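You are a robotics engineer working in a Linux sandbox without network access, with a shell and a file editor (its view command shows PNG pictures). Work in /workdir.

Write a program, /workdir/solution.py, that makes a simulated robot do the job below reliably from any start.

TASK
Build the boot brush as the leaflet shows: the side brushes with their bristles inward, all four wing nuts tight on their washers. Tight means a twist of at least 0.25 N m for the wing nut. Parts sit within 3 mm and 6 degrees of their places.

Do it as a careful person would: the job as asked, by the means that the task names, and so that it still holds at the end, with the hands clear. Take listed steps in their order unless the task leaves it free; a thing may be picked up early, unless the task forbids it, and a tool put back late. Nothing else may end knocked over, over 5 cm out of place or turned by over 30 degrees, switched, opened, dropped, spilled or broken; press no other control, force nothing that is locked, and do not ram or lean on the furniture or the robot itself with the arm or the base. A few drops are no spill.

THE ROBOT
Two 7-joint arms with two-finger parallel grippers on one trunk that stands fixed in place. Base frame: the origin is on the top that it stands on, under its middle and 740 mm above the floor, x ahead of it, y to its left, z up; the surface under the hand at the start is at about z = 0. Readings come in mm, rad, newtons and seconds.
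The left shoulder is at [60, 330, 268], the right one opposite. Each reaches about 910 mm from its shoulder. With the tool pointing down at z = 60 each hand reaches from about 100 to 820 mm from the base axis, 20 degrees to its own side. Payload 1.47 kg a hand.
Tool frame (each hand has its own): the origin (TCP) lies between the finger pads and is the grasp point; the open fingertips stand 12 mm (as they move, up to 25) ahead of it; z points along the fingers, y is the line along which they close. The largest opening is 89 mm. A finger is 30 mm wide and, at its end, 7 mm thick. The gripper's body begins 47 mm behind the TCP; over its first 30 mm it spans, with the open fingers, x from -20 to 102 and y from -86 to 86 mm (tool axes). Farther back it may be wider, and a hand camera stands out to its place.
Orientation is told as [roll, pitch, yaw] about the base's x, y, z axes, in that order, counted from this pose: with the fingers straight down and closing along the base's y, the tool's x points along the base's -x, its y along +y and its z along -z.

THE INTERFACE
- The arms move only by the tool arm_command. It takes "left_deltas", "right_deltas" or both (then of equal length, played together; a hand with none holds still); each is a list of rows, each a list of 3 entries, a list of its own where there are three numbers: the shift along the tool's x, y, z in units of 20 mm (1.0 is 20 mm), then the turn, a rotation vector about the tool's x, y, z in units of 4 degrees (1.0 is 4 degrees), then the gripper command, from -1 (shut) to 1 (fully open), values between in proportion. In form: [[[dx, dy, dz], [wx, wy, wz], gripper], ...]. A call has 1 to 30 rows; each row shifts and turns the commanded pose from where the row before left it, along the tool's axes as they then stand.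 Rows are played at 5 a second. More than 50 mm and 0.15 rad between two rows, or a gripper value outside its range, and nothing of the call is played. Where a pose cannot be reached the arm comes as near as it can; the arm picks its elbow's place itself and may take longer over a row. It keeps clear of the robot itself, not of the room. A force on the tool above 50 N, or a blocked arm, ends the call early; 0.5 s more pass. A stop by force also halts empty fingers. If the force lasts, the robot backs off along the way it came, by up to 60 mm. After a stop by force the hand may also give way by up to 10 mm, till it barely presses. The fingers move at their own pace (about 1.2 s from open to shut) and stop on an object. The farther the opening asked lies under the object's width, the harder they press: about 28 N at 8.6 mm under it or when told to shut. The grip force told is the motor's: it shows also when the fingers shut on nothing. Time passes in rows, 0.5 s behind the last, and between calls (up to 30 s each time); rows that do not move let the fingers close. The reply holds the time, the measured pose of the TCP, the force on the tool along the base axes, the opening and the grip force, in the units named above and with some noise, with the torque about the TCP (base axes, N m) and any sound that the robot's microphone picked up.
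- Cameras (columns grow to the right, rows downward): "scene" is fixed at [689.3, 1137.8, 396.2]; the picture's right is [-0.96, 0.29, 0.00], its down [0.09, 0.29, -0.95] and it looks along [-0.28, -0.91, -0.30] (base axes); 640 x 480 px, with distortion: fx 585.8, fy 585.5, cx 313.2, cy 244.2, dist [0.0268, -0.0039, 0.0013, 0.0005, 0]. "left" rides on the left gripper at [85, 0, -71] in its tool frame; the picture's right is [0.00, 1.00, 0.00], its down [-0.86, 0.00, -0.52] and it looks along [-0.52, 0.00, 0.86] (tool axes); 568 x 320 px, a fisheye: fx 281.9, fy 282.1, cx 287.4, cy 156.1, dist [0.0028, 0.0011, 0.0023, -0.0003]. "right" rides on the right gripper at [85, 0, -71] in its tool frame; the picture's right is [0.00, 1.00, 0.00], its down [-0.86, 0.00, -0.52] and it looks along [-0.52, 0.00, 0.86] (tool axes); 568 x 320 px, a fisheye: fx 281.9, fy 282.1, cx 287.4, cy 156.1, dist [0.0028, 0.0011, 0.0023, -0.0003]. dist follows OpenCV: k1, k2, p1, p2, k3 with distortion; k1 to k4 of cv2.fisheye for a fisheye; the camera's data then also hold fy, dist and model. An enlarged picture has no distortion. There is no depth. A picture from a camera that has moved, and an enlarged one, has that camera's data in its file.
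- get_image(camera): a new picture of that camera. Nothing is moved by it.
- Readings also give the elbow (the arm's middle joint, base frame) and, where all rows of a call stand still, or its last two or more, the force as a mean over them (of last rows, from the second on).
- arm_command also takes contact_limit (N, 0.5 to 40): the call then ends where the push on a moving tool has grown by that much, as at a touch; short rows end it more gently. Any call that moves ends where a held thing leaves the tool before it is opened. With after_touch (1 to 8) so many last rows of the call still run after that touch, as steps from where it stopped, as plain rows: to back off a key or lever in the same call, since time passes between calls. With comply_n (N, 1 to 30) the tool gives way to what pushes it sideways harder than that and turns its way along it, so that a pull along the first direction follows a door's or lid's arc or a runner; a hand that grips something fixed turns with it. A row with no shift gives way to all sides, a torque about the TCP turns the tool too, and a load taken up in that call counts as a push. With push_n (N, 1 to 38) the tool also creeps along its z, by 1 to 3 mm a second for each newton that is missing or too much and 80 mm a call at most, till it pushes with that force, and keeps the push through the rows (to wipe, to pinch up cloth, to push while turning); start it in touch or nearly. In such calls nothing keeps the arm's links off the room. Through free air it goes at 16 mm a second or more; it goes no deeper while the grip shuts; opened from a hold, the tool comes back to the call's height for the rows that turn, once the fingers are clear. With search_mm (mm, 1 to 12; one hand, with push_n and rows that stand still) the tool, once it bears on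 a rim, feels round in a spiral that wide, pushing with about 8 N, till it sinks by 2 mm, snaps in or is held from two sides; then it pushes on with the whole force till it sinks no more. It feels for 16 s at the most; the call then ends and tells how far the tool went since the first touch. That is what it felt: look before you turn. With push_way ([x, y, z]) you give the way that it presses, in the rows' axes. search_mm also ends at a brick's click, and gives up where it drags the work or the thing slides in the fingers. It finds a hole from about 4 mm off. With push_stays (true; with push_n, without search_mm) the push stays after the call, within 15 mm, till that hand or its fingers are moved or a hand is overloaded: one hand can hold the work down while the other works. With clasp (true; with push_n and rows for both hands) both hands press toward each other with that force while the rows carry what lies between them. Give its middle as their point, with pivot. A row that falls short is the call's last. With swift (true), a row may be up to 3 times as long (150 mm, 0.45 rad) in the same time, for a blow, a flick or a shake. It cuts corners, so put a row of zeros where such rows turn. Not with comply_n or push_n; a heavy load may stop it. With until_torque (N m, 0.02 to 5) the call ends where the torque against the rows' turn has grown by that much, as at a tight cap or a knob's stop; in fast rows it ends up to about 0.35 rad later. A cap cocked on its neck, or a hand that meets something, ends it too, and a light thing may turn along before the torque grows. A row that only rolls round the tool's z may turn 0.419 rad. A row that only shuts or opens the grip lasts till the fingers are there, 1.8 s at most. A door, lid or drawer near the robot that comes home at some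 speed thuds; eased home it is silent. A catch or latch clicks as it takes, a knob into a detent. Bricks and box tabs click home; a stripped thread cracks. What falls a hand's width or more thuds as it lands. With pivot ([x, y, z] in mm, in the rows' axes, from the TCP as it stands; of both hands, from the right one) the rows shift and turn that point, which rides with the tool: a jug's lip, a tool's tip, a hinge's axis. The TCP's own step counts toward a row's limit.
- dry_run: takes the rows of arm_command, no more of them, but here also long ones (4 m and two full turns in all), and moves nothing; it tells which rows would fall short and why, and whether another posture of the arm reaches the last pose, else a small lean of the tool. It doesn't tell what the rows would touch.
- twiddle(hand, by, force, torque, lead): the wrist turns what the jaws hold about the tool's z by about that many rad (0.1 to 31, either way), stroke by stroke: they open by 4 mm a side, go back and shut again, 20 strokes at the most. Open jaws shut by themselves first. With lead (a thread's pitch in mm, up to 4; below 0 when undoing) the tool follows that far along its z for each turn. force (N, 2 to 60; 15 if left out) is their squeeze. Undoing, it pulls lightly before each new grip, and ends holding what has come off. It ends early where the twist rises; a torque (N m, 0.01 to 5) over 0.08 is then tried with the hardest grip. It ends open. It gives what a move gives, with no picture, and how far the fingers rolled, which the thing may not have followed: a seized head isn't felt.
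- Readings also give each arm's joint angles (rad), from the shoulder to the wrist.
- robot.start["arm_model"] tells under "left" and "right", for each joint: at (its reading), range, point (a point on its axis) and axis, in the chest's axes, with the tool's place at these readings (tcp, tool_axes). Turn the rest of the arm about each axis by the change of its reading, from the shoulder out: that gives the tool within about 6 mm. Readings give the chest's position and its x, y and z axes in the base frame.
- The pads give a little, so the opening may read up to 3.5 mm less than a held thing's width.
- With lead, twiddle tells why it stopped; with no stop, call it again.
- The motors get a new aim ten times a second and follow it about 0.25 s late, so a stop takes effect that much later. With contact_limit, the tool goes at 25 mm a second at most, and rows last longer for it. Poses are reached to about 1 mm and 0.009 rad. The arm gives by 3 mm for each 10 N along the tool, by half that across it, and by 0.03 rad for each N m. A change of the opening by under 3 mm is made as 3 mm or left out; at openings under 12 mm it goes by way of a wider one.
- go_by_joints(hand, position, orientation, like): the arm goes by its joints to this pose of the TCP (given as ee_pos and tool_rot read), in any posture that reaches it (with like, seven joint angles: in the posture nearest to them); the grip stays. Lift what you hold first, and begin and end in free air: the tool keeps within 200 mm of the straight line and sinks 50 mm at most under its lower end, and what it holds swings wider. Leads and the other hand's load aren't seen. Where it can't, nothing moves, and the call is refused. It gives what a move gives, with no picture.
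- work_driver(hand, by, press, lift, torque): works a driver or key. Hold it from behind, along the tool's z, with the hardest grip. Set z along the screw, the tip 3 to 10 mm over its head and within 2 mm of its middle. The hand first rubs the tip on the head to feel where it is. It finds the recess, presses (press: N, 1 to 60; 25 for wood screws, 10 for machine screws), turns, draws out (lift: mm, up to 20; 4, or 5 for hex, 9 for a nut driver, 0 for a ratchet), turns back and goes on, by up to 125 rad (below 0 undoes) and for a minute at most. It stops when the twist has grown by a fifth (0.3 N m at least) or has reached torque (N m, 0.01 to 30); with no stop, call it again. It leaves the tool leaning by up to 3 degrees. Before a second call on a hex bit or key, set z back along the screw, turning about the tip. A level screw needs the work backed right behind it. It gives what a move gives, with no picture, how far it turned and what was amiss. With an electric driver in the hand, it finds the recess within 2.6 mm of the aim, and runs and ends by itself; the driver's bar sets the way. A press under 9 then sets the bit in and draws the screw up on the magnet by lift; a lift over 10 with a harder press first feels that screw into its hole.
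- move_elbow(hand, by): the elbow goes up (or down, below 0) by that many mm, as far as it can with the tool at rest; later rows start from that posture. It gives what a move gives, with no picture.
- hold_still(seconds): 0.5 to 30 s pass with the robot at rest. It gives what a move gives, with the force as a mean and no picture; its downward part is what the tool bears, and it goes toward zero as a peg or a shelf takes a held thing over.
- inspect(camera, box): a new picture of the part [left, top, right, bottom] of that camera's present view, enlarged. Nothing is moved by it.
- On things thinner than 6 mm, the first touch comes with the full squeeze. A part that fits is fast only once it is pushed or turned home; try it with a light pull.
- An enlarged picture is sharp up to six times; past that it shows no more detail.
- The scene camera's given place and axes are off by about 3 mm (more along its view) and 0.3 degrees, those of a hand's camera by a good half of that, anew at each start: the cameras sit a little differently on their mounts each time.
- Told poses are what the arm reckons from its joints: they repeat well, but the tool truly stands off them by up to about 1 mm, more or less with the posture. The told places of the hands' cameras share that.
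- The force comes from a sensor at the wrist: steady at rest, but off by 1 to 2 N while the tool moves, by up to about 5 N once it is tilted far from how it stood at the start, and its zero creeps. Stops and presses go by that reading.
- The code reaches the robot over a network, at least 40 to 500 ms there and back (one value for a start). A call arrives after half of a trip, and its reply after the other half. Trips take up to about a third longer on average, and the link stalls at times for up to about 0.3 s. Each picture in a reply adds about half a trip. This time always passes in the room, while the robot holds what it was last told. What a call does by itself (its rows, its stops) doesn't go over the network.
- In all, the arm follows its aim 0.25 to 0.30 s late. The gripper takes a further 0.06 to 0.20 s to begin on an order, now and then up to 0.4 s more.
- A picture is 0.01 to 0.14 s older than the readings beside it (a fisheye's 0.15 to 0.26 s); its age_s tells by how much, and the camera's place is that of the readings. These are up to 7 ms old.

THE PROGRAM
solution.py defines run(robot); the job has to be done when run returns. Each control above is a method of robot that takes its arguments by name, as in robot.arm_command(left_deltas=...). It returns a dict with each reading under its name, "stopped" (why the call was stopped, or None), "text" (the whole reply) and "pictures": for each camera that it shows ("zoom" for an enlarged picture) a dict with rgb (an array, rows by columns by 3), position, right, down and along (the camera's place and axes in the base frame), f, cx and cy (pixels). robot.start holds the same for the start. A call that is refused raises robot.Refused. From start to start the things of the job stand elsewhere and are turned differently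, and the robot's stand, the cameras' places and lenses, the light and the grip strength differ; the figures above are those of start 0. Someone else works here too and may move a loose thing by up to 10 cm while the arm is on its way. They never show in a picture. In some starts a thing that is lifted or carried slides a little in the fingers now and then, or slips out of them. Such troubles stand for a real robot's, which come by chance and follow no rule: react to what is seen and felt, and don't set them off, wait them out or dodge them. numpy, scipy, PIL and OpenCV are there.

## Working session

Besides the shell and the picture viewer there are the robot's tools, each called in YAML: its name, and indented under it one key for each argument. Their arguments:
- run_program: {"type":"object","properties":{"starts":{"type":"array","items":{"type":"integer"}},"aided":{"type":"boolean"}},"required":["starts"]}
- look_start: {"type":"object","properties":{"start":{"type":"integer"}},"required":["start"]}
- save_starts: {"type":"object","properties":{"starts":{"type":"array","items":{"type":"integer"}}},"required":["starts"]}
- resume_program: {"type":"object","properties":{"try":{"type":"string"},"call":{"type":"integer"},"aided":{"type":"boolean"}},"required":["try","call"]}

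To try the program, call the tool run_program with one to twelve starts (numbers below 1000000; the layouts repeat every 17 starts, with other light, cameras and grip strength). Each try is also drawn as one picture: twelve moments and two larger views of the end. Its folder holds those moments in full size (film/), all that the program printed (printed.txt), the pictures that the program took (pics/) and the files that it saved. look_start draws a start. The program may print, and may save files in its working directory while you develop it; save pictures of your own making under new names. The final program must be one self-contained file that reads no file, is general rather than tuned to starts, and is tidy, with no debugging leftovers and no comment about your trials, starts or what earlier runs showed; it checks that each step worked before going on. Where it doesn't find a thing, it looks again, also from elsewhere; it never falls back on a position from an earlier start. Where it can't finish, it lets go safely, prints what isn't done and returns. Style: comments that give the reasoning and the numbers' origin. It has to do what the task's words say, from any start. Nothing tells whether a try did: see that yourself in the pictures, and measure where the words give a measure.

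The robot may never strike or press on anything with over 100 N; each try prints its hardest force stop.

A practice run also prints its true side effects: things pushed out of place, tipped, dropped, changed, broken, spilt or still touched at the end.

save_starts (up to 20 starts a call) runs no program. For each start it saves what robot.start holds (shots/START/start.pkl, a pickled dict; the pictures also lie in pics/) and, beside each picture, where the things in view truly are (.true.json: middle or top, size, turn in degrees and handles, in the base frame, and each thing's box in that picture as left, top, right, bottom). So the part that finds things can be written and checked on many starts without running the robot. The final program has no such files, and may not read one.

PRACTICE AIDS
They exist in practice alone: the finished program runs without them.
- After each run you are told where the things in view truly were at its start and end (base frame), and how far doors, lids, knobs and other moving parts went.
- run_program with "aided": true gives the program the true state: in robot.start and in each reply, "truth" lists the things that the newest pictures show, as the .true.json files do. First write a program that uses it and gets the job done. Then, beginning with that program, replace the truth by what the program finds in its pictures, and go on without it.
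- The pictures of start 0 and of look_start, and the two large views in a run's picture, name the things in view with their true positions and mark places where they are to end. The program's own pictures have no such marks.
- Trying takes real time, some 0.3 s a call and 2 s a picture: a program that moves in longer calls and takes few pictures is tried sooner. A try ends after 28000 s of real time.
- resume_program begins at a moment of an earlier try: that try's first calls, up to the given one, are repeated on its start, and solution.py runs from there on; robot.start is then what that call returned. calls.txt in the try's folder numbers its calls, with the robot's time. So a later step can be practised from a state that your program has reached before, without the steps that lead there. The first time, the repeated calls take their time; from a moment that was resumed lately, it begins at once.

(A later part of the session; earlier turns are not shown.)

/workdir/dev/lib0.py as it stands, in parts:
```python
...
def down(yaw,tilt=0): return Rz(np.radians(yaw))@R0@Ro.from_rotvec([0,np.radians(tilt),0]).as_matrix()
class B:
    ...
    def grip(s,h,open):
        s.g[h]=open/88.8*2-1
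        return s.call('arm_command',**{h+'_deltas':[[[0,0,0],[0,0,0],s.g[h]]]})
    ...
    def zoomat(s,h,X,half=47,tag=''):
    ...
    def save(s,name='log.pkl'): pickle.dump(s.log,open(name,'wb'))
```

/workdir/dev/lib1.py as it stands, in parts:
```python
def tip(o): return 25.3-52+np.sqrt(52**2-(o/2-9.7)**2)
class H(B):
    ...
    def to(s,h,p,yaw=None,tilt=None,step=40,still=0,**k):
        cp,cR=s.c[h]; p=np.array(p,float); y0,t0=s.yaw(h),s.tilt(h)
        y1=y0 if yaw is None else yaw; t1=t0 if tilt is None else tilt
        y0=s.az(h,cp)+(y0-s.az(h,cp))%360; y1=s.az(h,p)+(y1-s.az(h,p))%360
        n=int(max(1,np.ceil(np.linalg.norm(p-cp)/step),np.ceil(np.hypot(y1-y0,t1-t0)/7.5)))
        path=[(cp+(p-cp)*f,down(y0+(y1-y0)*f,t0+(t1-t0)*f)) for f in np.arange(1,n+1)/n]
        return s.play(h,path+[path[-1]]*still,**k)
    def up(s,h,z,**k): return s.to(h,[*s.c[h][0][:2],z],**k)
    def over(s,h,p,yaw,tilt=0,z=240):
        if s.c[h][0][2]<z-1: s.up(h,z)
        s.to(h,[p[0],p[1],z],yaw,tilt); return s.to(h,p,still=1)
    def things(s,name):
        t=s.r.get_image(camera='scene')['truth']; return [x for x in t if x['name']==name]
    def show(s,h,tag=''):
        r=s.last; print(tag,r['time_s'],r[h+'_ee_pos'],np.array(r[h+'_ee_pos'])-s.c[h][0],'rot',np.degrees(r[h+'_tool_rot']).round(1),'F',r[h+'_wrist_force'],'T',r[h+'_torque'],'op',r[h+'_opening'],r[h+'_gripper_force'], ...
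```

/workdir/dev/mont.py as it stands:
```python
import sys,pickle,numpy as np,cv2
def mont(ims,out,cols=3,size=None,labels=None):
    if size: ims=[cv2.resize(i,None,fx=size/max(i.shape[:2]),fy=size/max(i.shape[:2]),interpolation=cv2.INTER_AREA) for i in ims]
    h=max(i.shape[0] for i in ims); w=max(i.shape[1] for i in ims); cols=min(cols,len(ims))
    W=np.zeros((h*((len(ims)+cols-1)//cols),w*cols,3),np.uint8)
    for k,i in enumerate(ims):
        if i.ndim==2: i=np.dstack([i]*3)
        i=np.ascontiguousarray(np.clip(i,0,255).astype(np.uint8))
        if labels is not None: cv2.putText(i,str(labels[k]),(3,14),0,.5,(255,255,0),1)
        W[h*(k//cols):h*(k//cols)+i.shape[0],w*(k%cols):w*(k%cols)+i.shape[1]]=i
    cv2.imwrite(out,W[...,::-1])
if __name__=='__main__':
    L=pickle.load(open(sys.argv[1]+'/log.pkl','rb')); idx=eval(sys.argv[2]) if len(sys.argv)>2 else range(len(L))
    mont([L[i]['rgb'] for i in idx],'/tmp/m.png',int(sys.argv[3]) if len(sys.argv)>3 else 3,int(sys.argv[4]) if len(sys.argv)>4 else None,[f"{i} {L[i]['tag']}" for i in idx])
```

run_program:
  starts: [0]
  aided: true

```text
start 0: the program ran to its end; ended at 188 s after 132 calls; force stops 0; side effects: none; picture: runs/008_start0/film.png
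truly, at the start (base frame, mm): boot brush base middle [407.0, 230.0, 66.0], turned -135.0 degrees; sole brush middle [540.0, 398.0, 22.0], turned -136.0 degrees; mud scraper middle [571.0, 452.0, 20.0], turned -132.0 degrees; side brush middle [701.0, 326.0, 25.0], turned 46.0 degrees; sole brush middle [249.0, 109.0, 22.0], turned -129.0 degrees; mud scraper middle [117.0, 125.0, 20.0], turned -133.0 degrees; side brush middle [317.0, -91.0, 25.0], turned 41.0 degrees; green spacer middle [587.0, 189.0, 18.0], turned -129.0 degrees; thick washer middle [506.0, 547.0, 4.0], turned -132.0 degrees; green spacer middle [626.0, 331.0, 18.0], turned -157.0 degrees; thick washer middle [606.0, 528.0, 4.0], turned -127.0 degrees; green spacer middle [435.0, 40.0, 18.0], turned -122.0 degrees; thick washer middle [107.0, 50.0, 4.0], turned -125.0 degrees; green spacer middle [281.0, -5.0, 18.0], turned -111.0 degrees; thick washer middle [145.0, 172.0, 4.0], turned -157.0 degrees; wing nut middle [708.0, 455.0, 11.0], turned -122.0 degrees
truly, at the end (base frame, mm): boot brush base middle [407.0, 230.0, 66.0], turned -135.0 degrees; sole brush middle [432.0, 255.0, 44.0], turned -135.0 degrees; mud scraper middle [478.0, 300.0, 42.0], turned -135.0 degrees; side brush middle [352.0, 284.0, 83.0], turned -135.0 degrees; sole brush middle [249.0, 109.0, 22.0], turned -129.0 degrees; mud scraper middle [117.0, 125.0, 20.0], turned -133.0 degrees; side brush middle [317.0, -91.0, 25.0], turned 41.0 degrees; green spacer middle [587.0, 189.0, 18.0], turned -129.0 degrees; thick washer middle [506.0, 547.0, 4.0], turned -132.0 degrees; green spacer middle [409.0, 362.0, 40.0], turned -173.0 degrees; thick washer middle [606.0, 528.0, 4.0], turned -127.0 degrees; green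 spacer middle [435.0, 40.0, 18.0], turned -122.0 degrees; thick washer middle [107.0, 50.0, 4.0], turned -125.0 degrees; green spacer middle [275.0, 228.0, 40.0], turned -106.0 degrees; thick washer middle [145.0, 172.0, 4.0], turned -157.0 degrees; wing nut middle [708.0, 455.0, 11.0], turned -122.0 degrees
1, 0.0] op 20.0 28.5 []
ins 75.5 131.6 [275.3, 227.6, 124.8] [ 0.53 -0.28 -0.5 ] rot [   0.1    0.  -135. ] F [-0.1, -0.1, -0.1] T [0.01, -0.01, 0.01] op 20.0 28.2 []
ins 60.9 134.3 [275.2, 227.8, 110.2] [ 0.43 -0.08 -0.1 ] rot [   0.1   -0.1 -135. ] F [-0.1, -0.2, -0.1] T [0.03, 0.0, 0.0] op 20.0 27.6 []
ins 45.4 136.9 [275.5, 227.7, 94.7] [ 0.73 -0.18 -0.6 ] rot [   0.1   -0.1 -135. ] F [-0.1, -0.3, -0.2] T [0.04, 0.01, 0.01] op 20.0 27.9 []
open 138.8 [275.5, 227.7, 94.7] [ 0.73 -0.18 -0.6 ] rot [   0.1    0.  -135. ] F [0.0, -0.3, -0.1] T [0.04, 0.02, 0.01] op 26.0 0.1 []
{'name': 'green spacer', 'centre': [275.0, 228.0, 40.0], 'size': [20.0, 19.0, 36.0], 'yaw': -106.0, 'tilt': 0, 'foot_top_z': [22.0, 58.0]}
===== side brush
at 155.9 [702.1, 326.5, 46.6] [ 0.1  -0.5  -0.56] rot [-0.1 -0.1 46.9] F [0.1, -0.3, 0.0] T [0.03, 0.01, 0.01] op 71.2 0.0 []
grip 157.9 [702.2, 326.3, 47.5] [ 0.2  -0.7   0.34] rot [-0.2 -0.1 46.9] F [-1.0, 0.1, 2.6] T [0.01, 0.04, -0.03] op 57.2 26.8 []
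lift 159.9 [702.1, 326.6, 106.7] [ 0.1  -0.4  -0.46] rot [-0.1 -0.1 46.9] F [-0.1, -0.3, -2.2] T [0.04, 0.0, 0.02] op 55.6 27.2 []
over 168.6 [353.7, 283.1, 182.6] [ 0.09 -0.29 -0.56] rot [   0.     0.  -135.2] F [0.0, -0.3, -2.2] T [0.04, 0.0, 0.01] op 55.6 27.1 []
ins 120.6 171.8 [353.8, 282.8, 167.8] [ 0.19 -0.59 -0.36] rot [   0.     0.  -135.1] F [-0.3, 0.1, -2.0] T [0.04, -0.01, 0.05] op 55.6 27.9 []
ins 105.4 174.5 [353.2, 283.7, 152.6] [-0.41  0.31 -0.56] rot [  -0.2   -0.1 -135.1] F [-2.1, 2.1, -1.1] T [0.11, 0.07, 0.04] op 55.6 26.4 []
ins 90.0 177.1 [352.7, 283.5, 137.2] [-0.91  0.11 -0.96] rot [  -0.1   -0.1 -135. ] F [-2.4, 3.2, -0.7] T [0.06, 0.03, 0.06] op 55.2 26.0 []
ins 75.2 179.8 [352.6, 283.4, 122.4] [-1.01  0.01 -0.76] rot [  -0.3   -0.1 -135. ] F [-4.0, 5.3, 0.5] T [0.13, 0.09, 0.06] op 54.8 26.2 []
ins 61.2 182.5 [352.8, 283.6, 108.4] [-0.81  0.21  0.24] rot [  -0.1   -0.5 -134.9] F [-5.4, 5.1, 3.4] T [-0.1, 0.22, 0.03] op 54.8 26.1 []
STOP stopped in row 3 (left hand): the force on the tool changed by as much as was asked; the commanded pose now li
ins 61.1 184.1 [352.8, 283.7, 108.3] [-0.81  0.31  0.  ] rot [  -0.2   -0.4 -134.9] F [-2.7, 1.4, -1.3] T [0.04, -0.01, 0.03] op 54.8 26.1 []
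open 185.4 [354.2, 282.6, 108.4] [ 0.59 -0.79  0.1 ] rot [   0.2   -0.2 -134.9] F [0.0, -0.1, -0.1] T [0.01, 0.0, 0.01] op 61.6 0.2 []
{'name': 'side brush', 'centre': [352.0, 284.0, 83.0], 'size': [220.0, 55.0, 50.0], 'yaw': -135.0, 'tilt': 0, 'foot_top_z': [58.0, 108.0]}
```

```bash
cd /workdir; cat $(ls -d runs/* | tail -1)/printed.txt
```

```text
===== sole brush
at 13.0 [540.1, 397.6, 25.0] [ 0.1  -0.4  -0.34] rot [  0.   0. -46.] F [-0.1, -0.2, 0.1] T [0.03, 0.0, 0.0] op 70.0 0.1 []
grip 14.9 [540.2, 397.4, 25.2] [ 0.2  -0.6  -0.14] rot [  0.   0. -46.] F [-0.3, -0.3, 0.4] T [0.05, 0.09, 0.03] op 54.0 27.0 []
lift 17.0 [539.9, 397.7, 84.8] [-0.1  -0.3  -0.54] rot [  0.   0. -46.] F [-0.1, 0.0, -1.2] T [0.01, 0.0, 0.01] op 54.0 26.9 []
over 22.5 [432.4, 255.0, 64.4] [-0.06 -0.46  0.06] rot [  0.1   0.  -45.1] F [-0.2, 0.0, -1.0] T [-0.01, -0.03, 0.02] op 54.0 27.5 []
ins 24.3 25.6 [432.4, 255.1, 49.6] [-0.06 -0.36  0.26] rot [  0.   0. -45.] F [0.0, 0.0, -1.0] T [-0.03, 0.02, 0.01] op 54.0 27.9 []
ins 22.2 26.7 [432.7, 255.0, 47.5] [ 0.24 -0.46  1.16] rot [  0.1   0.  -45.1] F [-0.8, 0.2, 1.3] T [0.08, 0.06, 0.05] op 54.0 27.2 []
open 28.1 [432.4, 254.9, 46.1] [-0.06 -0.56 -0.24] rot [  0.1   0.  -45. ] F [-0.1, -0.1, 0.2] T [0.0, -0.01, 0.02] op 60.4 0.1 []
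{'name': 'sole brush', 'centre': [432.0, 255.0, 44.0], 'size': [54.0, 130.0, 43.0], 'yaw': -135.0, 'tilt': 0, 'foot_top_z': [22.0, 65.0]}
===== mud scraper
at 41.9 [571.1, 450.9, 42.4] [ 0.1  -1.1  -0.47] rot [ -0.1  20.  -42.1] F [0.0, 0.2, 0.8] T [-0.07, -0.02, 0.03] op 22.4 0.0 []
grip 43.4 [571.4, 452.0, 42.5] [ 0.4   0.   -0.37] rot [  0.   20.  -42.1] F [0.1, 0.6, 0.7] T [-0.06, -0.02, 0.03] op 6.0 27.1 []
lift 45.5 [571.6, 451.5, 102.3] [ 0.6  -0.5  -0.57] rot [  0.   20.  -42.1] F [0.0, 0.3, -0.4] T [-0.08, -0.01, 0.02] op 6.0 27.4 []
over 50.8 [478.1, 299.9, 81.8] [ 0.39 -0.81 -0.07] rot [ -0.1  19.7 -45.1] F [0.0, 0.4, -0.3] T [-0.09, -0.01, 0.03] op 6.0 26.9 []
ins 23.9 54.0 [478.4, 300.5, 66.8] [ 0.69 -0.21 -0.07] rot [ -0.1  19.8 -45.1] F [0.0, 0.3, -0.3] T [-0.08, -0.02, 0.01] op 6.0 27.4 []
ins 21.8 55.1 [478.7, 300.3, 64.7] [ 0.99 -0.41  0.83] rot [  0.   19.9 -45. ] F [0.2, 0.0, 2.4] T [0.05, 0.09, 0.02] op 6.0 27.3 []
open 56.6 [478.2, 300.4, 63.5] [ 0.49 -0.31 -0.37] rot [  0.   19.9 -45. ] F [0.1, 0.3, 0.9] T [-0.07, -0.01, 0.01] op 12.0 0.1 []
{'name': 'mud scraper', 'centre': [478.0, 300.0, 42.0], 'size': [26.0, 130.0, 40.0], 'yaw': -135.0, 'tilt': 0, 'foot_top_z': [22.0, 62.0]}
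===== green spacer
STOP stopped in row 7 (left hand): the force on the tool changed by as much as was asked; the commanded pose now li
at 71.4 [626.3, 330.3, 55.9] [ 0.3 -0.7 -0. ] rot [   0.     0.2 -134.9] F [0.0, 0.0, 0.2] T [0.01, 0.01, 0.0] op 36.0 0.0 []
grip 72.9 [626.3, 330.3, 55.9] [ 0.3 -0.7 -0. ] rot [   0.     0.2 -135. ] F [-0.2, -0.1, 0.0] T [0.0, -0.02, 0.0] op 20.0 28.2 []
lift 75.0 [626.0, 330.9, 109.0] [ 0.  -0.1 -0.3] rot [   0.     0.2 -135. ] F [-0.1, 0.0, -0.1] T [0.0, -0.02, 0.01] op 20.0 27.2 []
over 80.2 [409.3, 361.3, 184.7] [ 0.18 -0.93 -0.6 ] rot [   0.1    0.2 -135. ] F [-0.3, 0.0, -0.1] T [-0.03, -0.01, 0.01] op 20.0 27.8 []
ins 121.1 83.3 [409.6, 361.6, 170.4] [ 0.48 -0.63  0.1 ] rot [   0.1    0.2 -135. ] F [0.0, 0.1, -0.1] T [-0.02, 0.0, 0.0] op 20.0 28.0 []
ins 105.6 86.0 [409.0, 361.1, 154.9] [-0.12 -1.13 -0.4 ] rot [   0.     0.2 -135. ] F [-0.1, 0.0, -0.2] T [0.0, -0.02, 0.02] op 20.0 27.9 []
ins 90.5 88.7 [408.8, 361.5, 139.8] [-0.32 -0.73 -0.5 ] rot [   0.     0.2 -135. ] F [-0.1, 0.0, -0.1] T [-0.01, -0.01, 0.01] op 20.0 27.9 []
ins 75.6 91.4 [408.9, 361.5, 124.9] [-0.22 -0.73 -0.4 ] rot [   0.     0.1 -135. ] F [-2.0, -1.7, 0.7] T [-0.03, 0.04, 0.01] op 20.0 28.1 []
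ins 61.3 94.1 [408.6, 361.2, 110.6] [-0.52 -1.03  0.3 ] rot [   0.     0.1 -135. ] F [-2.6, -0.6, 0.9] T [0.0, 0.05, 0.03] op 20.0 27.4 []
ins 45.2 96.8 [408.7, 361.5, 94.5] [-0.42 -0.73 -0.8 ] rot [  -0.1    0.  -135. ] F [-3.7, -1.2, 1.0] T [-0.02, 0.08, 0.02] op 20.0 28.6 []
open 98.3 [409.5, 361.5, 94.9] [ 0.38 -0.73 -0.4 ] rot [  -0.1    0.  -135. ] F [-0.1, -0.2, 0.0] T [0.03, -0.02, 0.01] op 25.6 0.0 []
{'name': 'green spacer', 'centre': [409.0, 362.0, 40.0], 'size': [20.0, 19.0, 36.0], 'yaw': -173.0, 'tilt': 0, 'foot_top_z': [22.0, 58.0]}
===== green spacer
at 111.9 [281.4, -5.3, 48.9] [ 0.4 -0.3 -0.4] rot [  -0.1   -0.1 -135.1] F [-0.1, -0.2, 0.1] T [0.03, -0.02, 0.01] op 35.6 0.1 []
grip 113.4 [281.3, -5.2, 48.8] [ 0.3 -0.2 -0.5] rot [  -0.1   -0.1 -135.1] F [-0.1, -0.2, 0.0] T [0.0, -0.01, 0.01] op 20.0 28.1 []
lift 115.5 [281.4, -5.9, 108.7] [ 0.4 -0.9 -0.6] rot [   0.1   -0.1 -135. ] F [0.0, -0.2, -0.3] T [0.02, 0.01, 0.01] op 20.0 28.3 []
over 120.4 [275.3, 227.5, 185.0] [ 0.53 -0.38 -0.3 ] rot [   0.1    0.  -135.1] F [0.0, -0.2, -0.1] T [0.02, -0.01, 0.0] op 20.0 27.9 []
ins 121.0 123.5 [275.6, 228.0, 170.3] [0.83 0.12 0.  ] rot [   0.1    0.  -135. ] F [0.0, -0.2, -0.1] T [0.03, 0.0, 0.01] op 20.0 27.7 []
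ins 105.6 126.2 [274.8, 227.7, 154.9] [ 0.03 -0.18 -0.4 ] rot [   0.1    0.  -135. ] F [0.0, -0.1, -0.2] T [-0.01, 0.02, 0.0] op 20.0 27.9 []
ins 90.6 128.9 [275.4, 227.6, 139.9] [ 0.63 -0.28 -0.4 ] rot [   0.1    0.  -135. ] F [0.0, -0.2, -0.1] T [0.02, 0.01, 0.0] op 20.0 28.5 []
ins 75.5 131.6 [275.3, 227.6, 124.8] [ 0.53 -0.28 -0.5 ] rot [   0.1    0.  -135. ] F [-0.1, -0.1, -0.1] T [0.01, -0.01, 0.01] op 20.0 28.2 []
ins 60.9 134.3 [275.2, 227.8, 110.2] [ 0.43 -0.08 -0.1 ] rot [   0.1   -0.1 -135. ] F [-0.1, -0.2, -0.1] T [0.03, 0.0, 0.0] op 20.0 27.6 []
ins 45.4 136.9 [275.5, 227.7, 94.7] [ 0.73 -0.18 -0.6 ] rot [   0.1   -0.1 -135. ] F [-0.1, -0.3, -0.2] T [0.04, 0.01, 0.01] op 20.0 27.9 []
open 138.8 [275.5, 227.7, 94.7] [ 0.73 -0.18 -0.6 ] rot [   0.1    0.  -135. ] F [0.0, -0.3, -0.1] T [0.04, 0.02, 0.01] op 26.0 0.1 []
{'name': 'green spacer', 'centre': [275.0, 228.0, 40.0], 'size': [20.0, 19.0, 36.0], 'yaw': -106.0, 'tilt': 0, 'foot_top_z': [22.0, 58.0]}
===== side brush
at 155.9 [702.1, 326.5, 46.6] [ 0.1  -0.5  -0.56] rot [-0.1 -0.1 46.9] F [0.1, -0.3, 0.0] T [0.03, 0.01, 0.01] op 71.2 0.0 []
grip 157.9 [702.2, 326.3, 47.5] [ 0.2  -0.7   0.34] rot [-0.2 -0.1 46.9] F [-1.0, 0.1, 2.6] T [0.01, 0.04, -0.03] op 57.2 26.8 []
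lift 159.9 [702.1, 326.6, 106.7] [ 0.1  -0.4  -0.46] rot [-0.1 -0.1 46.9] F [-0.1, -0.3, -2.2] T [0.04, 0.0, 0.02] op 55.6 27.2 []
over 168.6 [353.7, 283.1, 182.6] [ 0.09 -0.29 -0.56] rot [   0.     0.  -135.2] F [0.0, -0.3, -2.2] T [0.04, 0.0, 0.01] op 55.6 27.1 []
ins 120.6 171.8 [353.8, 282.8, 167.8] [ 0.19 -0.59 -0.36] rot [   0.     0.  -135.1] F [-0.3, 0.1, -2.0] T [0.04, -0.01, 0.05] op 55.6 27.9 []
ins 105.4 174.5 [353.2, 283.7, 152.6] [-0.41  0.31 -0.56] rot [  -0.2   -0.1 -135.1] F [-2.1, 2.1, -1.1] T [0.11, 0.07, 0.04] op 55.6 26.4 []
ins 90.0 177.1 [352.7, 283.5, 137.2] [-0.91  0.11 -0.96] rot [  -0.1   -0.1 -135. ] F [-2.4, 3.2, -0.7] T [0.06, 0.03, 0.06] op 55.2 26.0 []
ins 75.2 179.8 [352.6, 283.4, 122.4] [-1.01  0.01 -0.76] rot [  -0.3   -0.1 -135. ] F [-4.0, 5.3, 0.5] T [0.13, 0.09, 0.06] op 54.8 26.2 []
ins 61.2 182.5 [352.8, 283.6, 108.4] [-0.81  0.21  0.24] rot [  -0.1   -0.5 -134.9] F [-5.4, 5.1, 3.4] T [-0.1, 0.22, 0.03] op 54.8 26.1 []
STOP stopped in row 3 (left hand): the force on the tool changed by as much as was asked; the commanded pose now li
ins 61.1 184.1 [352.8, 283.7, 108.3] [-0.81  0.31  0.  ] rot [  -0.2   -0.4 -134.9] F [-2.7, 1.4, -1.3] T [0.04, -0.01, 0.03] op 54.8 26.1 []
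open 185.4 [354.2, 282.6, 108.4] [ 0.59 -0.79  0.1 ] rot [   0.2   -0.2 -134.9] F [0.0, -0.1, -0.1] T [0.01, 0.0, 0.01] op 61.6 0.2 []
{'name': 'side brush', 'centre': [352.0, 284.0, 83.0], 'size': [220.0, 55.0, 50.0], 'yaw': -135.0, 'tilt': 0, 'foot_top_z': [58.0, 108.0]}
```

```bash
cd /workdir; python3 dev/mont.py runs/008_start0 "[0,1,2,3,5,6,7,8,9,11,12,13,14,15,17,24,25,26,27,29]" 5 384
```

```text
(no output)
```

View /tmp/m.png

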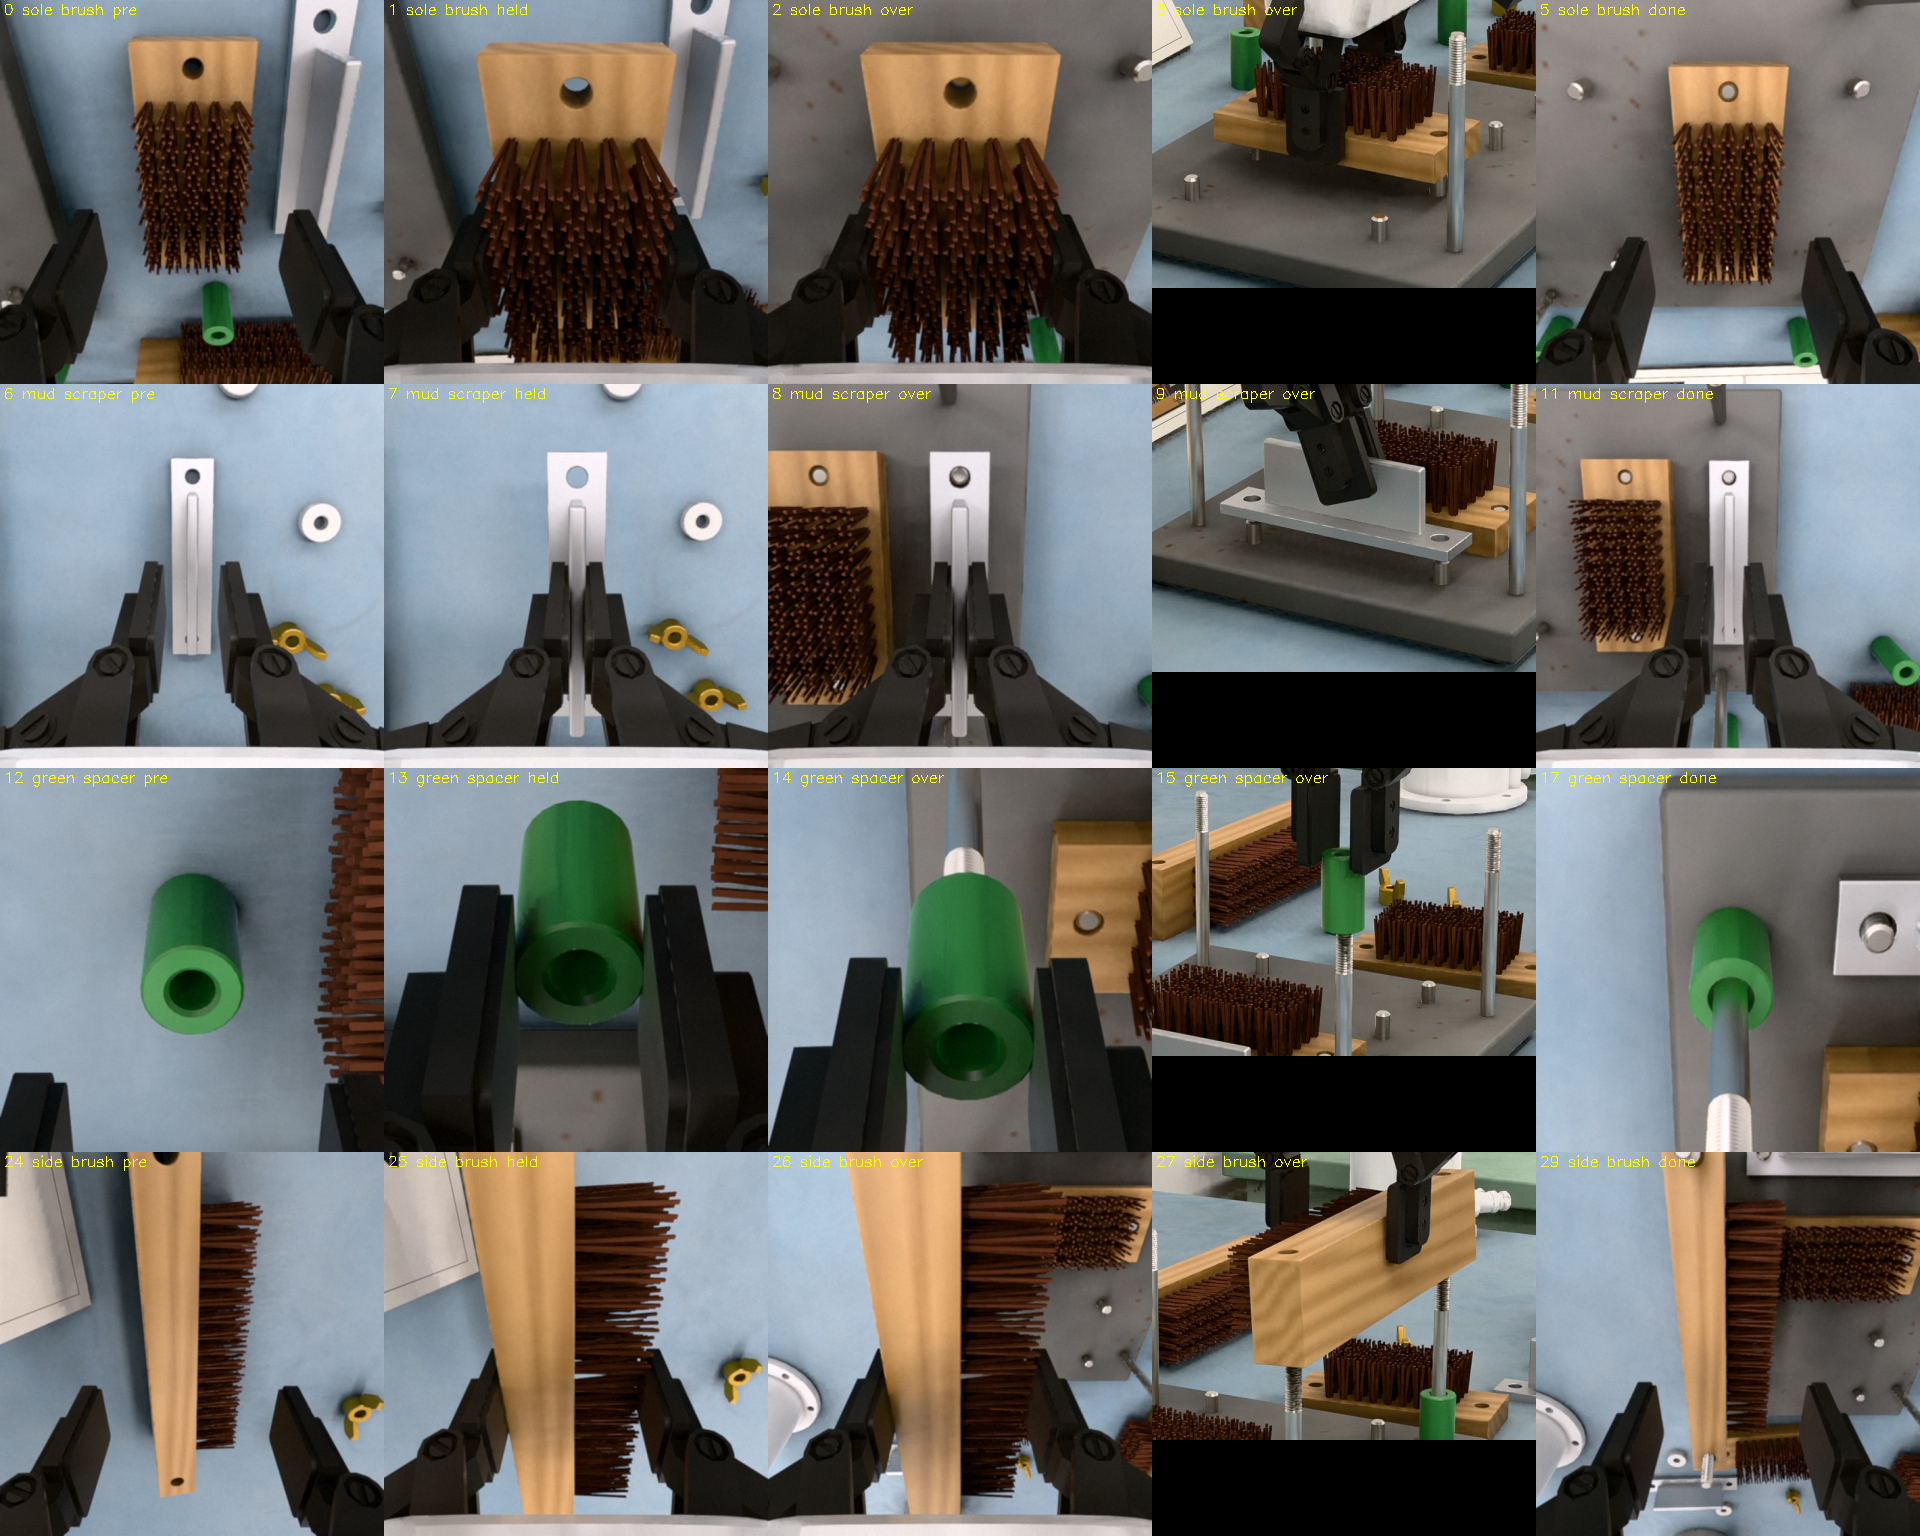

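```bash
cd /workdir; tail -3 runs/008_start0/calls.txt; cat > /tmp/e.py <<'E'
C=np.array([407,230,0.]);U=np.array([1,1,0])/2**.5;V=np.array([-1,1,0])/2**.5
def run(robot):
    robot.start.update(robot.hold_still(seconds=.5))
    b=H(robot); h='left'
    def near(name,xy): return min(b.things(name),key=lambda t:np.hypot(t['centre'][0]-xy[0],t['centre'][1]-xy[1]))
    def job(name,xy,yawof,width,z_tip,goal,gyaw,top,zrest,half=60,off=(0,0),tilt=0,drop=0,yaw0=None):
        print('=====',name)
        z=z_tip+tip(width)
        b.grip(h,width+12)
        for k in range(2):
            t=near(name,xy); yaw=t['yaw']+yawof if yaw0 is None else yaw0
            P=np.array([*t['centre'][:2],z])+down(yaw)@[*off,0]
            if k==0: b.over(h,P+[0,0,55],yaw,tilt)
            else: b.to(h,P+[0,0,55],yaw,still=1)
        b.zoomat(h,t['centre'],half,name+' pre')
        b.to(h,P,step=8,contact_limit=6); b.show(h,'at')
        b.grip(h,0); b.show(h,'grip')
        b.up(h,z+60,step=15,still=3); b.show(h,'lift')
        b.zoomat(h,np.array(t['centre'])+[0,0,60],half,name+' held')
        G=goal+down(gyaw)@[*off,0]
        b.over(h,[G[0],G[1],top+z+5],gyaw,tilt); b.show(h,'over')
        b.zoomat(h,[goal[0],goal[1],top+5],half,name+' over'); b.zoomat('scene',[goal[0],goal[1],top+5],40,name+' over')
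        r=b.up(h,zrest+z+drop-1,step=1.5,contact_limit=5); b.show(h,'ins %.1f'%(b.last[h+'_ee_pos'][2]-z))
        b.zoomat('scene',[goal[0],goal[1],top],40,name+' in')
        if name=='wing nut': return z
        b.grip(h,width+6); b.show(h,'open'); b.up(h,b.c[h][0][2]+70,step=15)
        b.zoomat(h,[goal[0],goal[1],zrest+15],half,name+' done'); print(near(name,goal))
    try:
        G=C+95*U+92*V
        job('thick washer',(506,547),0,24,1.5,G,-135,131,108,47,yaw0=-135)
        z=job('wing nut',(708,455),0,18,1.5,G,-10,131,120,47)
    except robot.Refused as e: print('refused',e)
    b.save()
E
cat dev/lib0.py dev/lib1.py /tmp/e.py > solution.py
```

```text
130 187.1 s arm_command
131 187.2 s inspect
132 187.5 s get_image
```

resume_program:
  try: "008_start0"
  call: 132
  aided: true

```text
start 0: the program crashed; ended at 209 s after 17 calls; force stops 0; side effects: bb washer1 is still touched; picture: runs/009_start0/film.png
truly, at the start (base frame, mm): boot brush base middle [407.0, 230.0, 66.0], turned -135.0 degrees; sole brush middle [540.0, 398.0, 22.0], turned -136.0 degrees; mud scraper middle [571.0, 452.0, 20.0], turned -132.0 degrees; side brush middle [701.0, 326.0, 25.0], turned 46.0 degrees; sole brush middle [249.0, 109.0, 22.0], turned -129.0 degrees; mud scraper middle [117.0, 125.0, 20.0], turned -133.0 degrees; side brush middle [317.0, -91.0, 25.0], turned 41.0 degrees; green spacer middle [587.0, 189.0, 18.0], turned -129.0 degrees; thick washer middle [506.0, 547.0, 4.0], turned -132.0 degrees; green spacer middle [626.0, 331.0, 18.0], turned -157.0 degrees; thick washer middle [606.0, 528.0, 4.0], turned -127.0 degrees; green spacer middle [435.0, 40.0, 18.0], turned -122.0 degrees; thick washer middle [107.0, 50.0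, 4.0], turned -125.0 degrees; green spacer middle [281.0, -5.0, 18.0], turned -111.0 degrees; thick washer middle [145.0, 172.0, 4.0], turned -157.0 degrees; wing nut middle [708.0, 455.0, 11.0], turned -122.0 degrees
truly, at the end (base frame, mm): boot brush base middle [407.0, 230.0, 66.0], turned -135.0 degrees; sole brush middle [432.0, 255.0, 44.0], turned -135.0 degrees; mud scraper middle [478.0, 300.0, 42.0], turned -135.0 degrees; side brush middle [352.0, 284.0, 83.0], turned -135.0 degrees; sole brush middle [249.0, 109.0, 22.0], turned -129.0 degrees; mud scraper middle [117.0, 125.0, 20.0], turned -133.0 degrees; side brush middle [317.0, -91.0, 25.0], turned 41.0 degrees; green spacer middle [587.0, 189.0, 18.0], turned -129.0 degrees; thick washer middle [409.0, 362.0, 139.0], turned -132.0 degrees; green spacer middle [409.0, 362.0, 40.0], turned -173.0 degrees; thick washer middle [606.0, 528.0, 4.0], turned -127.0 degrees; green spacer middle [435.0, 40.0, 18.0], turned -122.0 degrees; thick washer middle [107.0, 50.0, 4.0], turned -125.0 degrees; green spacer middle [275.0, 228.0, 40.0], turned -106.0 degrees; thick washer middle [145.0, 172.0, 4.0], turned -157.0 degrees; wing nut middle [708.0, 455.0, 11.0], turned -122.0 degrees
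===== thick washer
at 200.0 [506.4, 547.2, 27.0] [0.4  0.2  0.25] rot [  -0.2    0.3 -134.9] F [0.1, -0.3, 0.0] T [0.03, 0.02, 0.01] op 35.6 0.1 []
grip 201.5 [506.3, 547.2, 27.2] [0.3  0.2  0.45] rot [  -0.2    0.3 -134.9] F [0.0, -0.4, 0.1] T [0.04, 0.03, 0.02] op 23.2 27.9 []
lift 203.6 [506.6, 547.2, 88.0] [0.6  0.2  1.25] rot [  -0.2    0.3 -134.9] F [0.1, -0.3, 0.0] T [0.04, 0.02, 0.01] op 23.2 28.3 []
over 208.6 [409.1, 361.9, 162.4] [-0.02 -0.33 -0.35] rot [  -0.2    0.3 -134.9] F [0.1, -0.1, 0.1] T [-0.01, 0.01, 0.02] op 23.2 27.5 []
Traceback (most recent call last):
  File "solution.py", line 126, in run
    job('thick washer',(506,547),0,24,1.5,G,-135,131,108,47,yaw0=-135)
    ~~~^^^^^^^^^^^^^^^^^^^^^^^^^^^^^^^^^^^^^^^^^^^^^^^^^^^^^^^^^^^^^^^
  File "solution.py", line 118, in job
    b.zoomat(h,[goal[0],goal[1],top+5],half,name+' over'); b.zoomat('scene',[goal[0],goal[1],top+5],40,name+' over')
                                                           ~~~~~~~~^^^^^^^^^^^^^^^^^^^^^^^^^^^^^^^^^^^^^^^^^^^^^^^^^
  File "solution.py", line 47, in zoomat
    c=s.r.start['pictures']['scene']; d=np.array(X)-c['position']; z=d@c['along']
      ~~~~~~~~~~~~~~~~~~~~~^^^^^^^^^
KeyError: 'scene'
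```

```bash
cd /workdir; d=$(ls -d runs/* | tail -1); echo $d; tail -3 $d/calls.txt; python3 dev/mont.py $d "range(11)" 4 480
```

```text
runs/009_start0
147 207.3 s arm_command
148 208.6 s arm_command
149 208.8 s inspectTraceback (most recent call last):
  File "/workdir/dev/mont.py", line 13, in <module>
    L=pickle.load(open(sys.argv[1]+'/log.pkl','rb')); idx=eval(sys.argv[2]) if len(sys.argv)>2 else range(len(L))
                  ~~~~^^^^^^^^^^^^^^^^^^^^^^^^^^^^^
FileNotFoundError: [Errno 2] No such file or directory: 'runs/009_start0/log.pkl'
```

View /tmp/m.png

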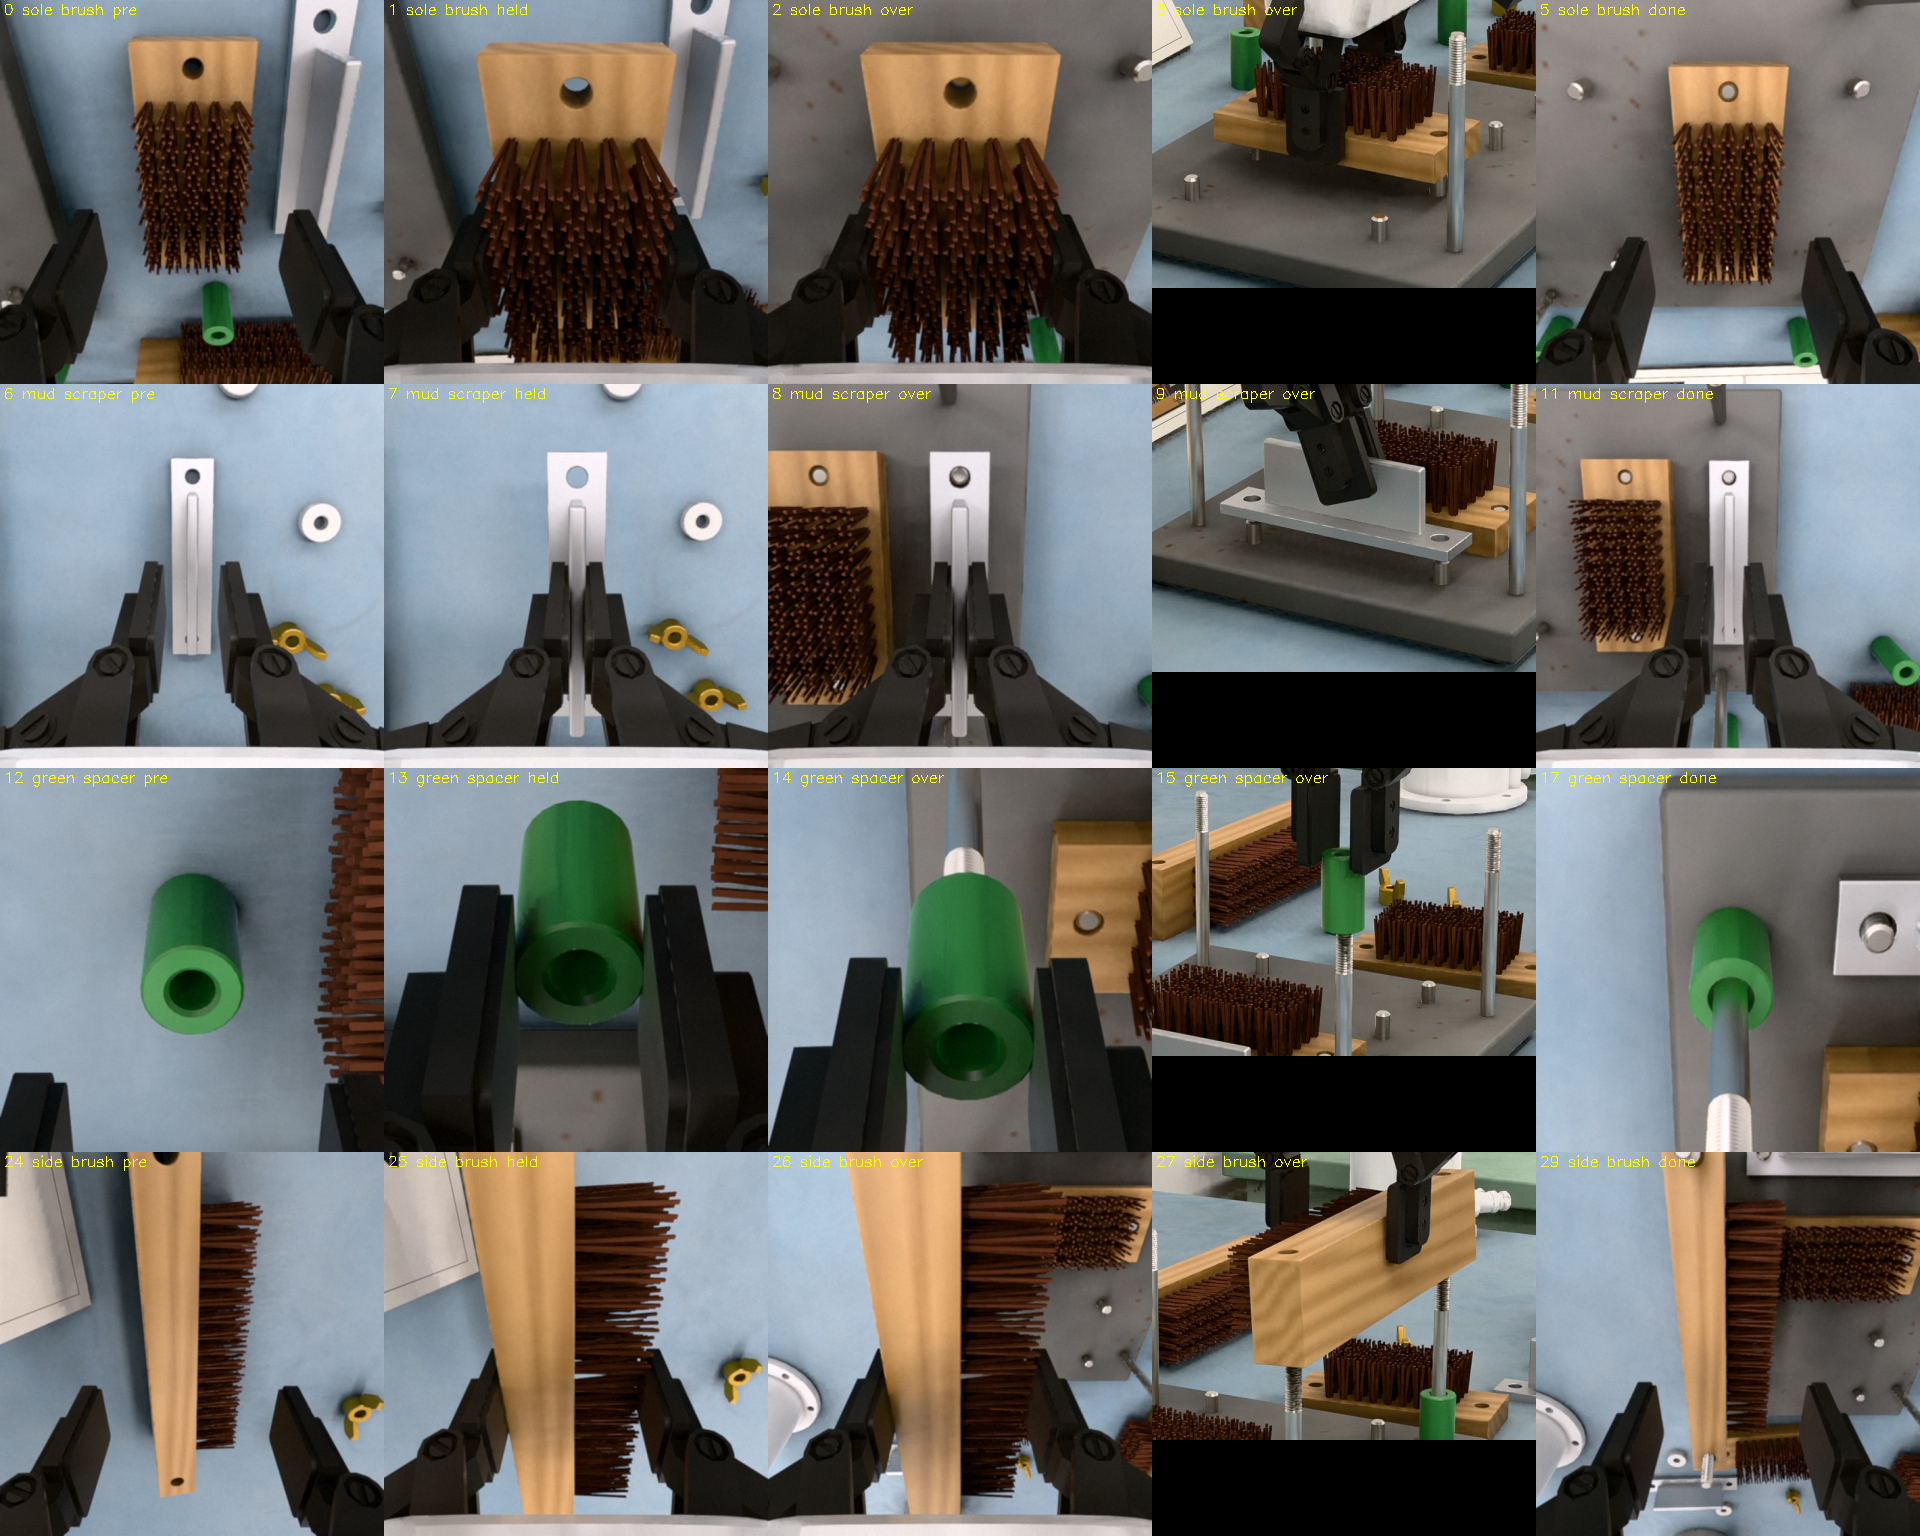

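```bash
cd /workdir; sed -i "s/    robot.start.update(robot.hold_still(seconds=.5))/    robot.start.update(robot.hold_still(seconds=.5)); robot.start['pictures']=robot.get_image(camera='scene')['pictures']/" /tmp/e.py; cat dev/lib0.py dev/lib1.py /tmp/e.py > solution.py
```

```text
(no output)
```

resume_program:
  try: "008_start0"
  call: 132
  aided: true

```text
start 0: the program ran to its end; ended at 245 s after 44 calls; force stops 0; side effects: bb nut1 is still touched; picture: runs/010_start0/film.png
truly, at the start (base frame, mm): boot brush base middle [407.0, 230.0, 66.0], turned -135.0 degrees; sole brush middle [540.0, 398.0, 22.0], turned -136.0 degrees; mud scraper middle [571.0, 452.0, 20.0], turned -132.0 degrees; side brush middle [701.0, 326.0, 25.0], turned 46.0 degrees; sole brush middle [249.0, 109.0, 22.0], turned -129.0 degrees; mud scraper middle [117.0, 125.0, 20.0], turned -133.0 degrees; side brush middle [317.0, -91.0, 25.0], turned 41.0 degrees; green spacer middle [587.0, 189.0, 18.0], turned -129.0 degrees; thick washer middle [506.0, 547.0, 4.0], turned -132.0 degrees; green spacer middle [626.0, 331.0, 18.0], turned -157.0 degrees; thick washer middle [606.0, 528.0, 4.0], turned -127.0 degrees; green spacer middle [435.0, 40.0, 18.0], turned -122.0 degrees; thick washer middle [107.0, 50.0, 4.0], turned -125.0 degrees; green spacer middle [281.0, -5.0, 18.0], turned -111.0 degrees; thick washer middle [145.0, 172.0, 4.0], turned -157.0 degrees; wing nut middle [708.0, 455.0, 11.0], turned -122.0 degrees
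truly, at the end (base frame, mm): boot brush base middle [407.0, 230.0, 66.0], turned -135.0 degrees; sole brush middle [432.0, 255.0, 44.0], turned -135.0 degrees; mud scraper middle [478.0, 300.0, 42.0], turned -135.0 degrees; side brush middle [352.0, 284.0, 83.0], turned -135.0 degrees; sole brush middle [249.0, 109.0, 22.0], turned -129.0 degrees; mud scraper middle [117.0, 125.0, 20.0], turned -133.0 degrees; side brush middle [317.0, -91.0, 25.0], turned 41.0 degrees; green spacer middle [587.0, 189.0, 18.0], turned -129.0 degrees; thick washer middle [409.0, 362.0, 112.0], turned -133.0 degrees; green spacer middle [409.0, 362.0, 40.0], turned -173.0 degrees; thick washer middle [606.0, 528.0, 4.0], turned -127.0 degrees; green spacer middle [435.0, 40.0, 18.0], turned -122.0 degrees; thick washer middle [107.0, 50.0, 4.0], turned -125.0 degrees; green spacer middle [275.0, 228.0, 40.0], turned -106.0 degrees; thick washer middle [145.0, 172.0, 4.0], turned -157.0 degrees; wing nut middle [409.0, 362.0, 135.0], turned -11.0 degrees
===== thick washer
at 201.7 [506.2, 547.9, 27.4] [0.2  0.9  0.65] rot [  -0.2    0.  -134.8] F [0.3, -0.3, 0.1] T [0.03, 0.03, 0.01] op 35.6 0.1 []
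grip 203.2 [506.3, 547.8, 27.2] [0.3  0.8  0.45] rot [  -0.2    0.  -134.9] F [0.2, -0.2, 0.3] T [0.04, 0.04, 0.01] op 23.2 27.9 []
lift 205.3 [506.2, 547.3, 88.5] [0.2  0.3  1.75] rot [  -0.2    0.  -134.9] F [0.1, -0.1, -0.1] T [0.01, 0.02, 0.02] op 23.2 28.3 []
over 210.2 [408.8, 362.0, 163.0] [-0.32 -0.23  0.25] rot [  -0.1    0.3 -135. ] F [-0.1, -0.4, 0.0] T [0.06, -0.01, 0.01] op 23.2 28.1 []
ins 109.0 215.4 [409.5, 362.4, 135.7] [0.38 0.17 1.95] rot [  -0.1    0.2 -135. ] F [-0.1, -0.2, 2.7] T [0.02, 0.07, 0.0] op 23.2 27.5 []
open 216.7 [409.2, 362.1, 133.8] [ 0.08 -0.13  0.05] rot [  -0.1    0.2 -135. ] F [0.0, -0.3, 0.2] T [0.03, 0.02, 0.0] op 30.0 0.0 []
{'name': 'thick washer', 'centre': [409.0, 362.0, 112.0], 'size': [24.0, 23.0, 8.0], 'yaw': -133.0, 'tilt': 0, 'foot_top_z': [108.0, 116.0]}
===== wing nut
at 230.9 [708.2, 454.6, 26.6] [ 0.2 -0.4 -0.2] rot [  -0.2    0.2 -121.9] F [-0.1, -0.3, 0.2] T [0.04, 0.0, 0.01] op 30.0 0.0 []
grip 232.4 [708.4, 454.6, 27.0] [ 0.4 -0.4  0.2] rot [  -0.1    0.2 -121.9] F [0.0, -0.2, 0.4] T [0.02, -0.01, 0.01] op 18.0 27.5 []
lift 234.4 [708.3, 454.6, 87.3] [ 0.3 -0.4  0.5] rot [  -0.1    0.2 -121.9] F [-0.1, -0.1, -0.2] T [0.02, -0.02, 0.01] op 18.0 27.7 []
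over 241.1 [408.6, 361.8, 162.0] [-0.52 -0.43 -0.8 ] rot [  0.4   0.  -10.1] F [0.0, -0.2, 0.0] T [0.02, -0.01, 0.01] op 18.0 28.0 []
STOP stopped in row 11 (left hand): the force on the tool changed by as much as was asked; the commanded pose now l
ins 124.2 244.4 [409.5, 361.9, 151.0] [ 0.38 -0.33  0.  ] rot [  0.3   0.  -10.1] F [-0.3, 0.0, 0.8] T [-0.02, 0.0, 0.0] op 18.0 28.3 []
```

```bash
cd /workdir; d=$(ls -d runs/* | tail -1); echo $d; tail -3 $d/calls.txt; python3 dev/mont.py $d "range(11)" 4 400
```

```text
runs/010_start0
174 241.5 s inspect
175 244.4 s arm_command
176 244.6 s inspect
```

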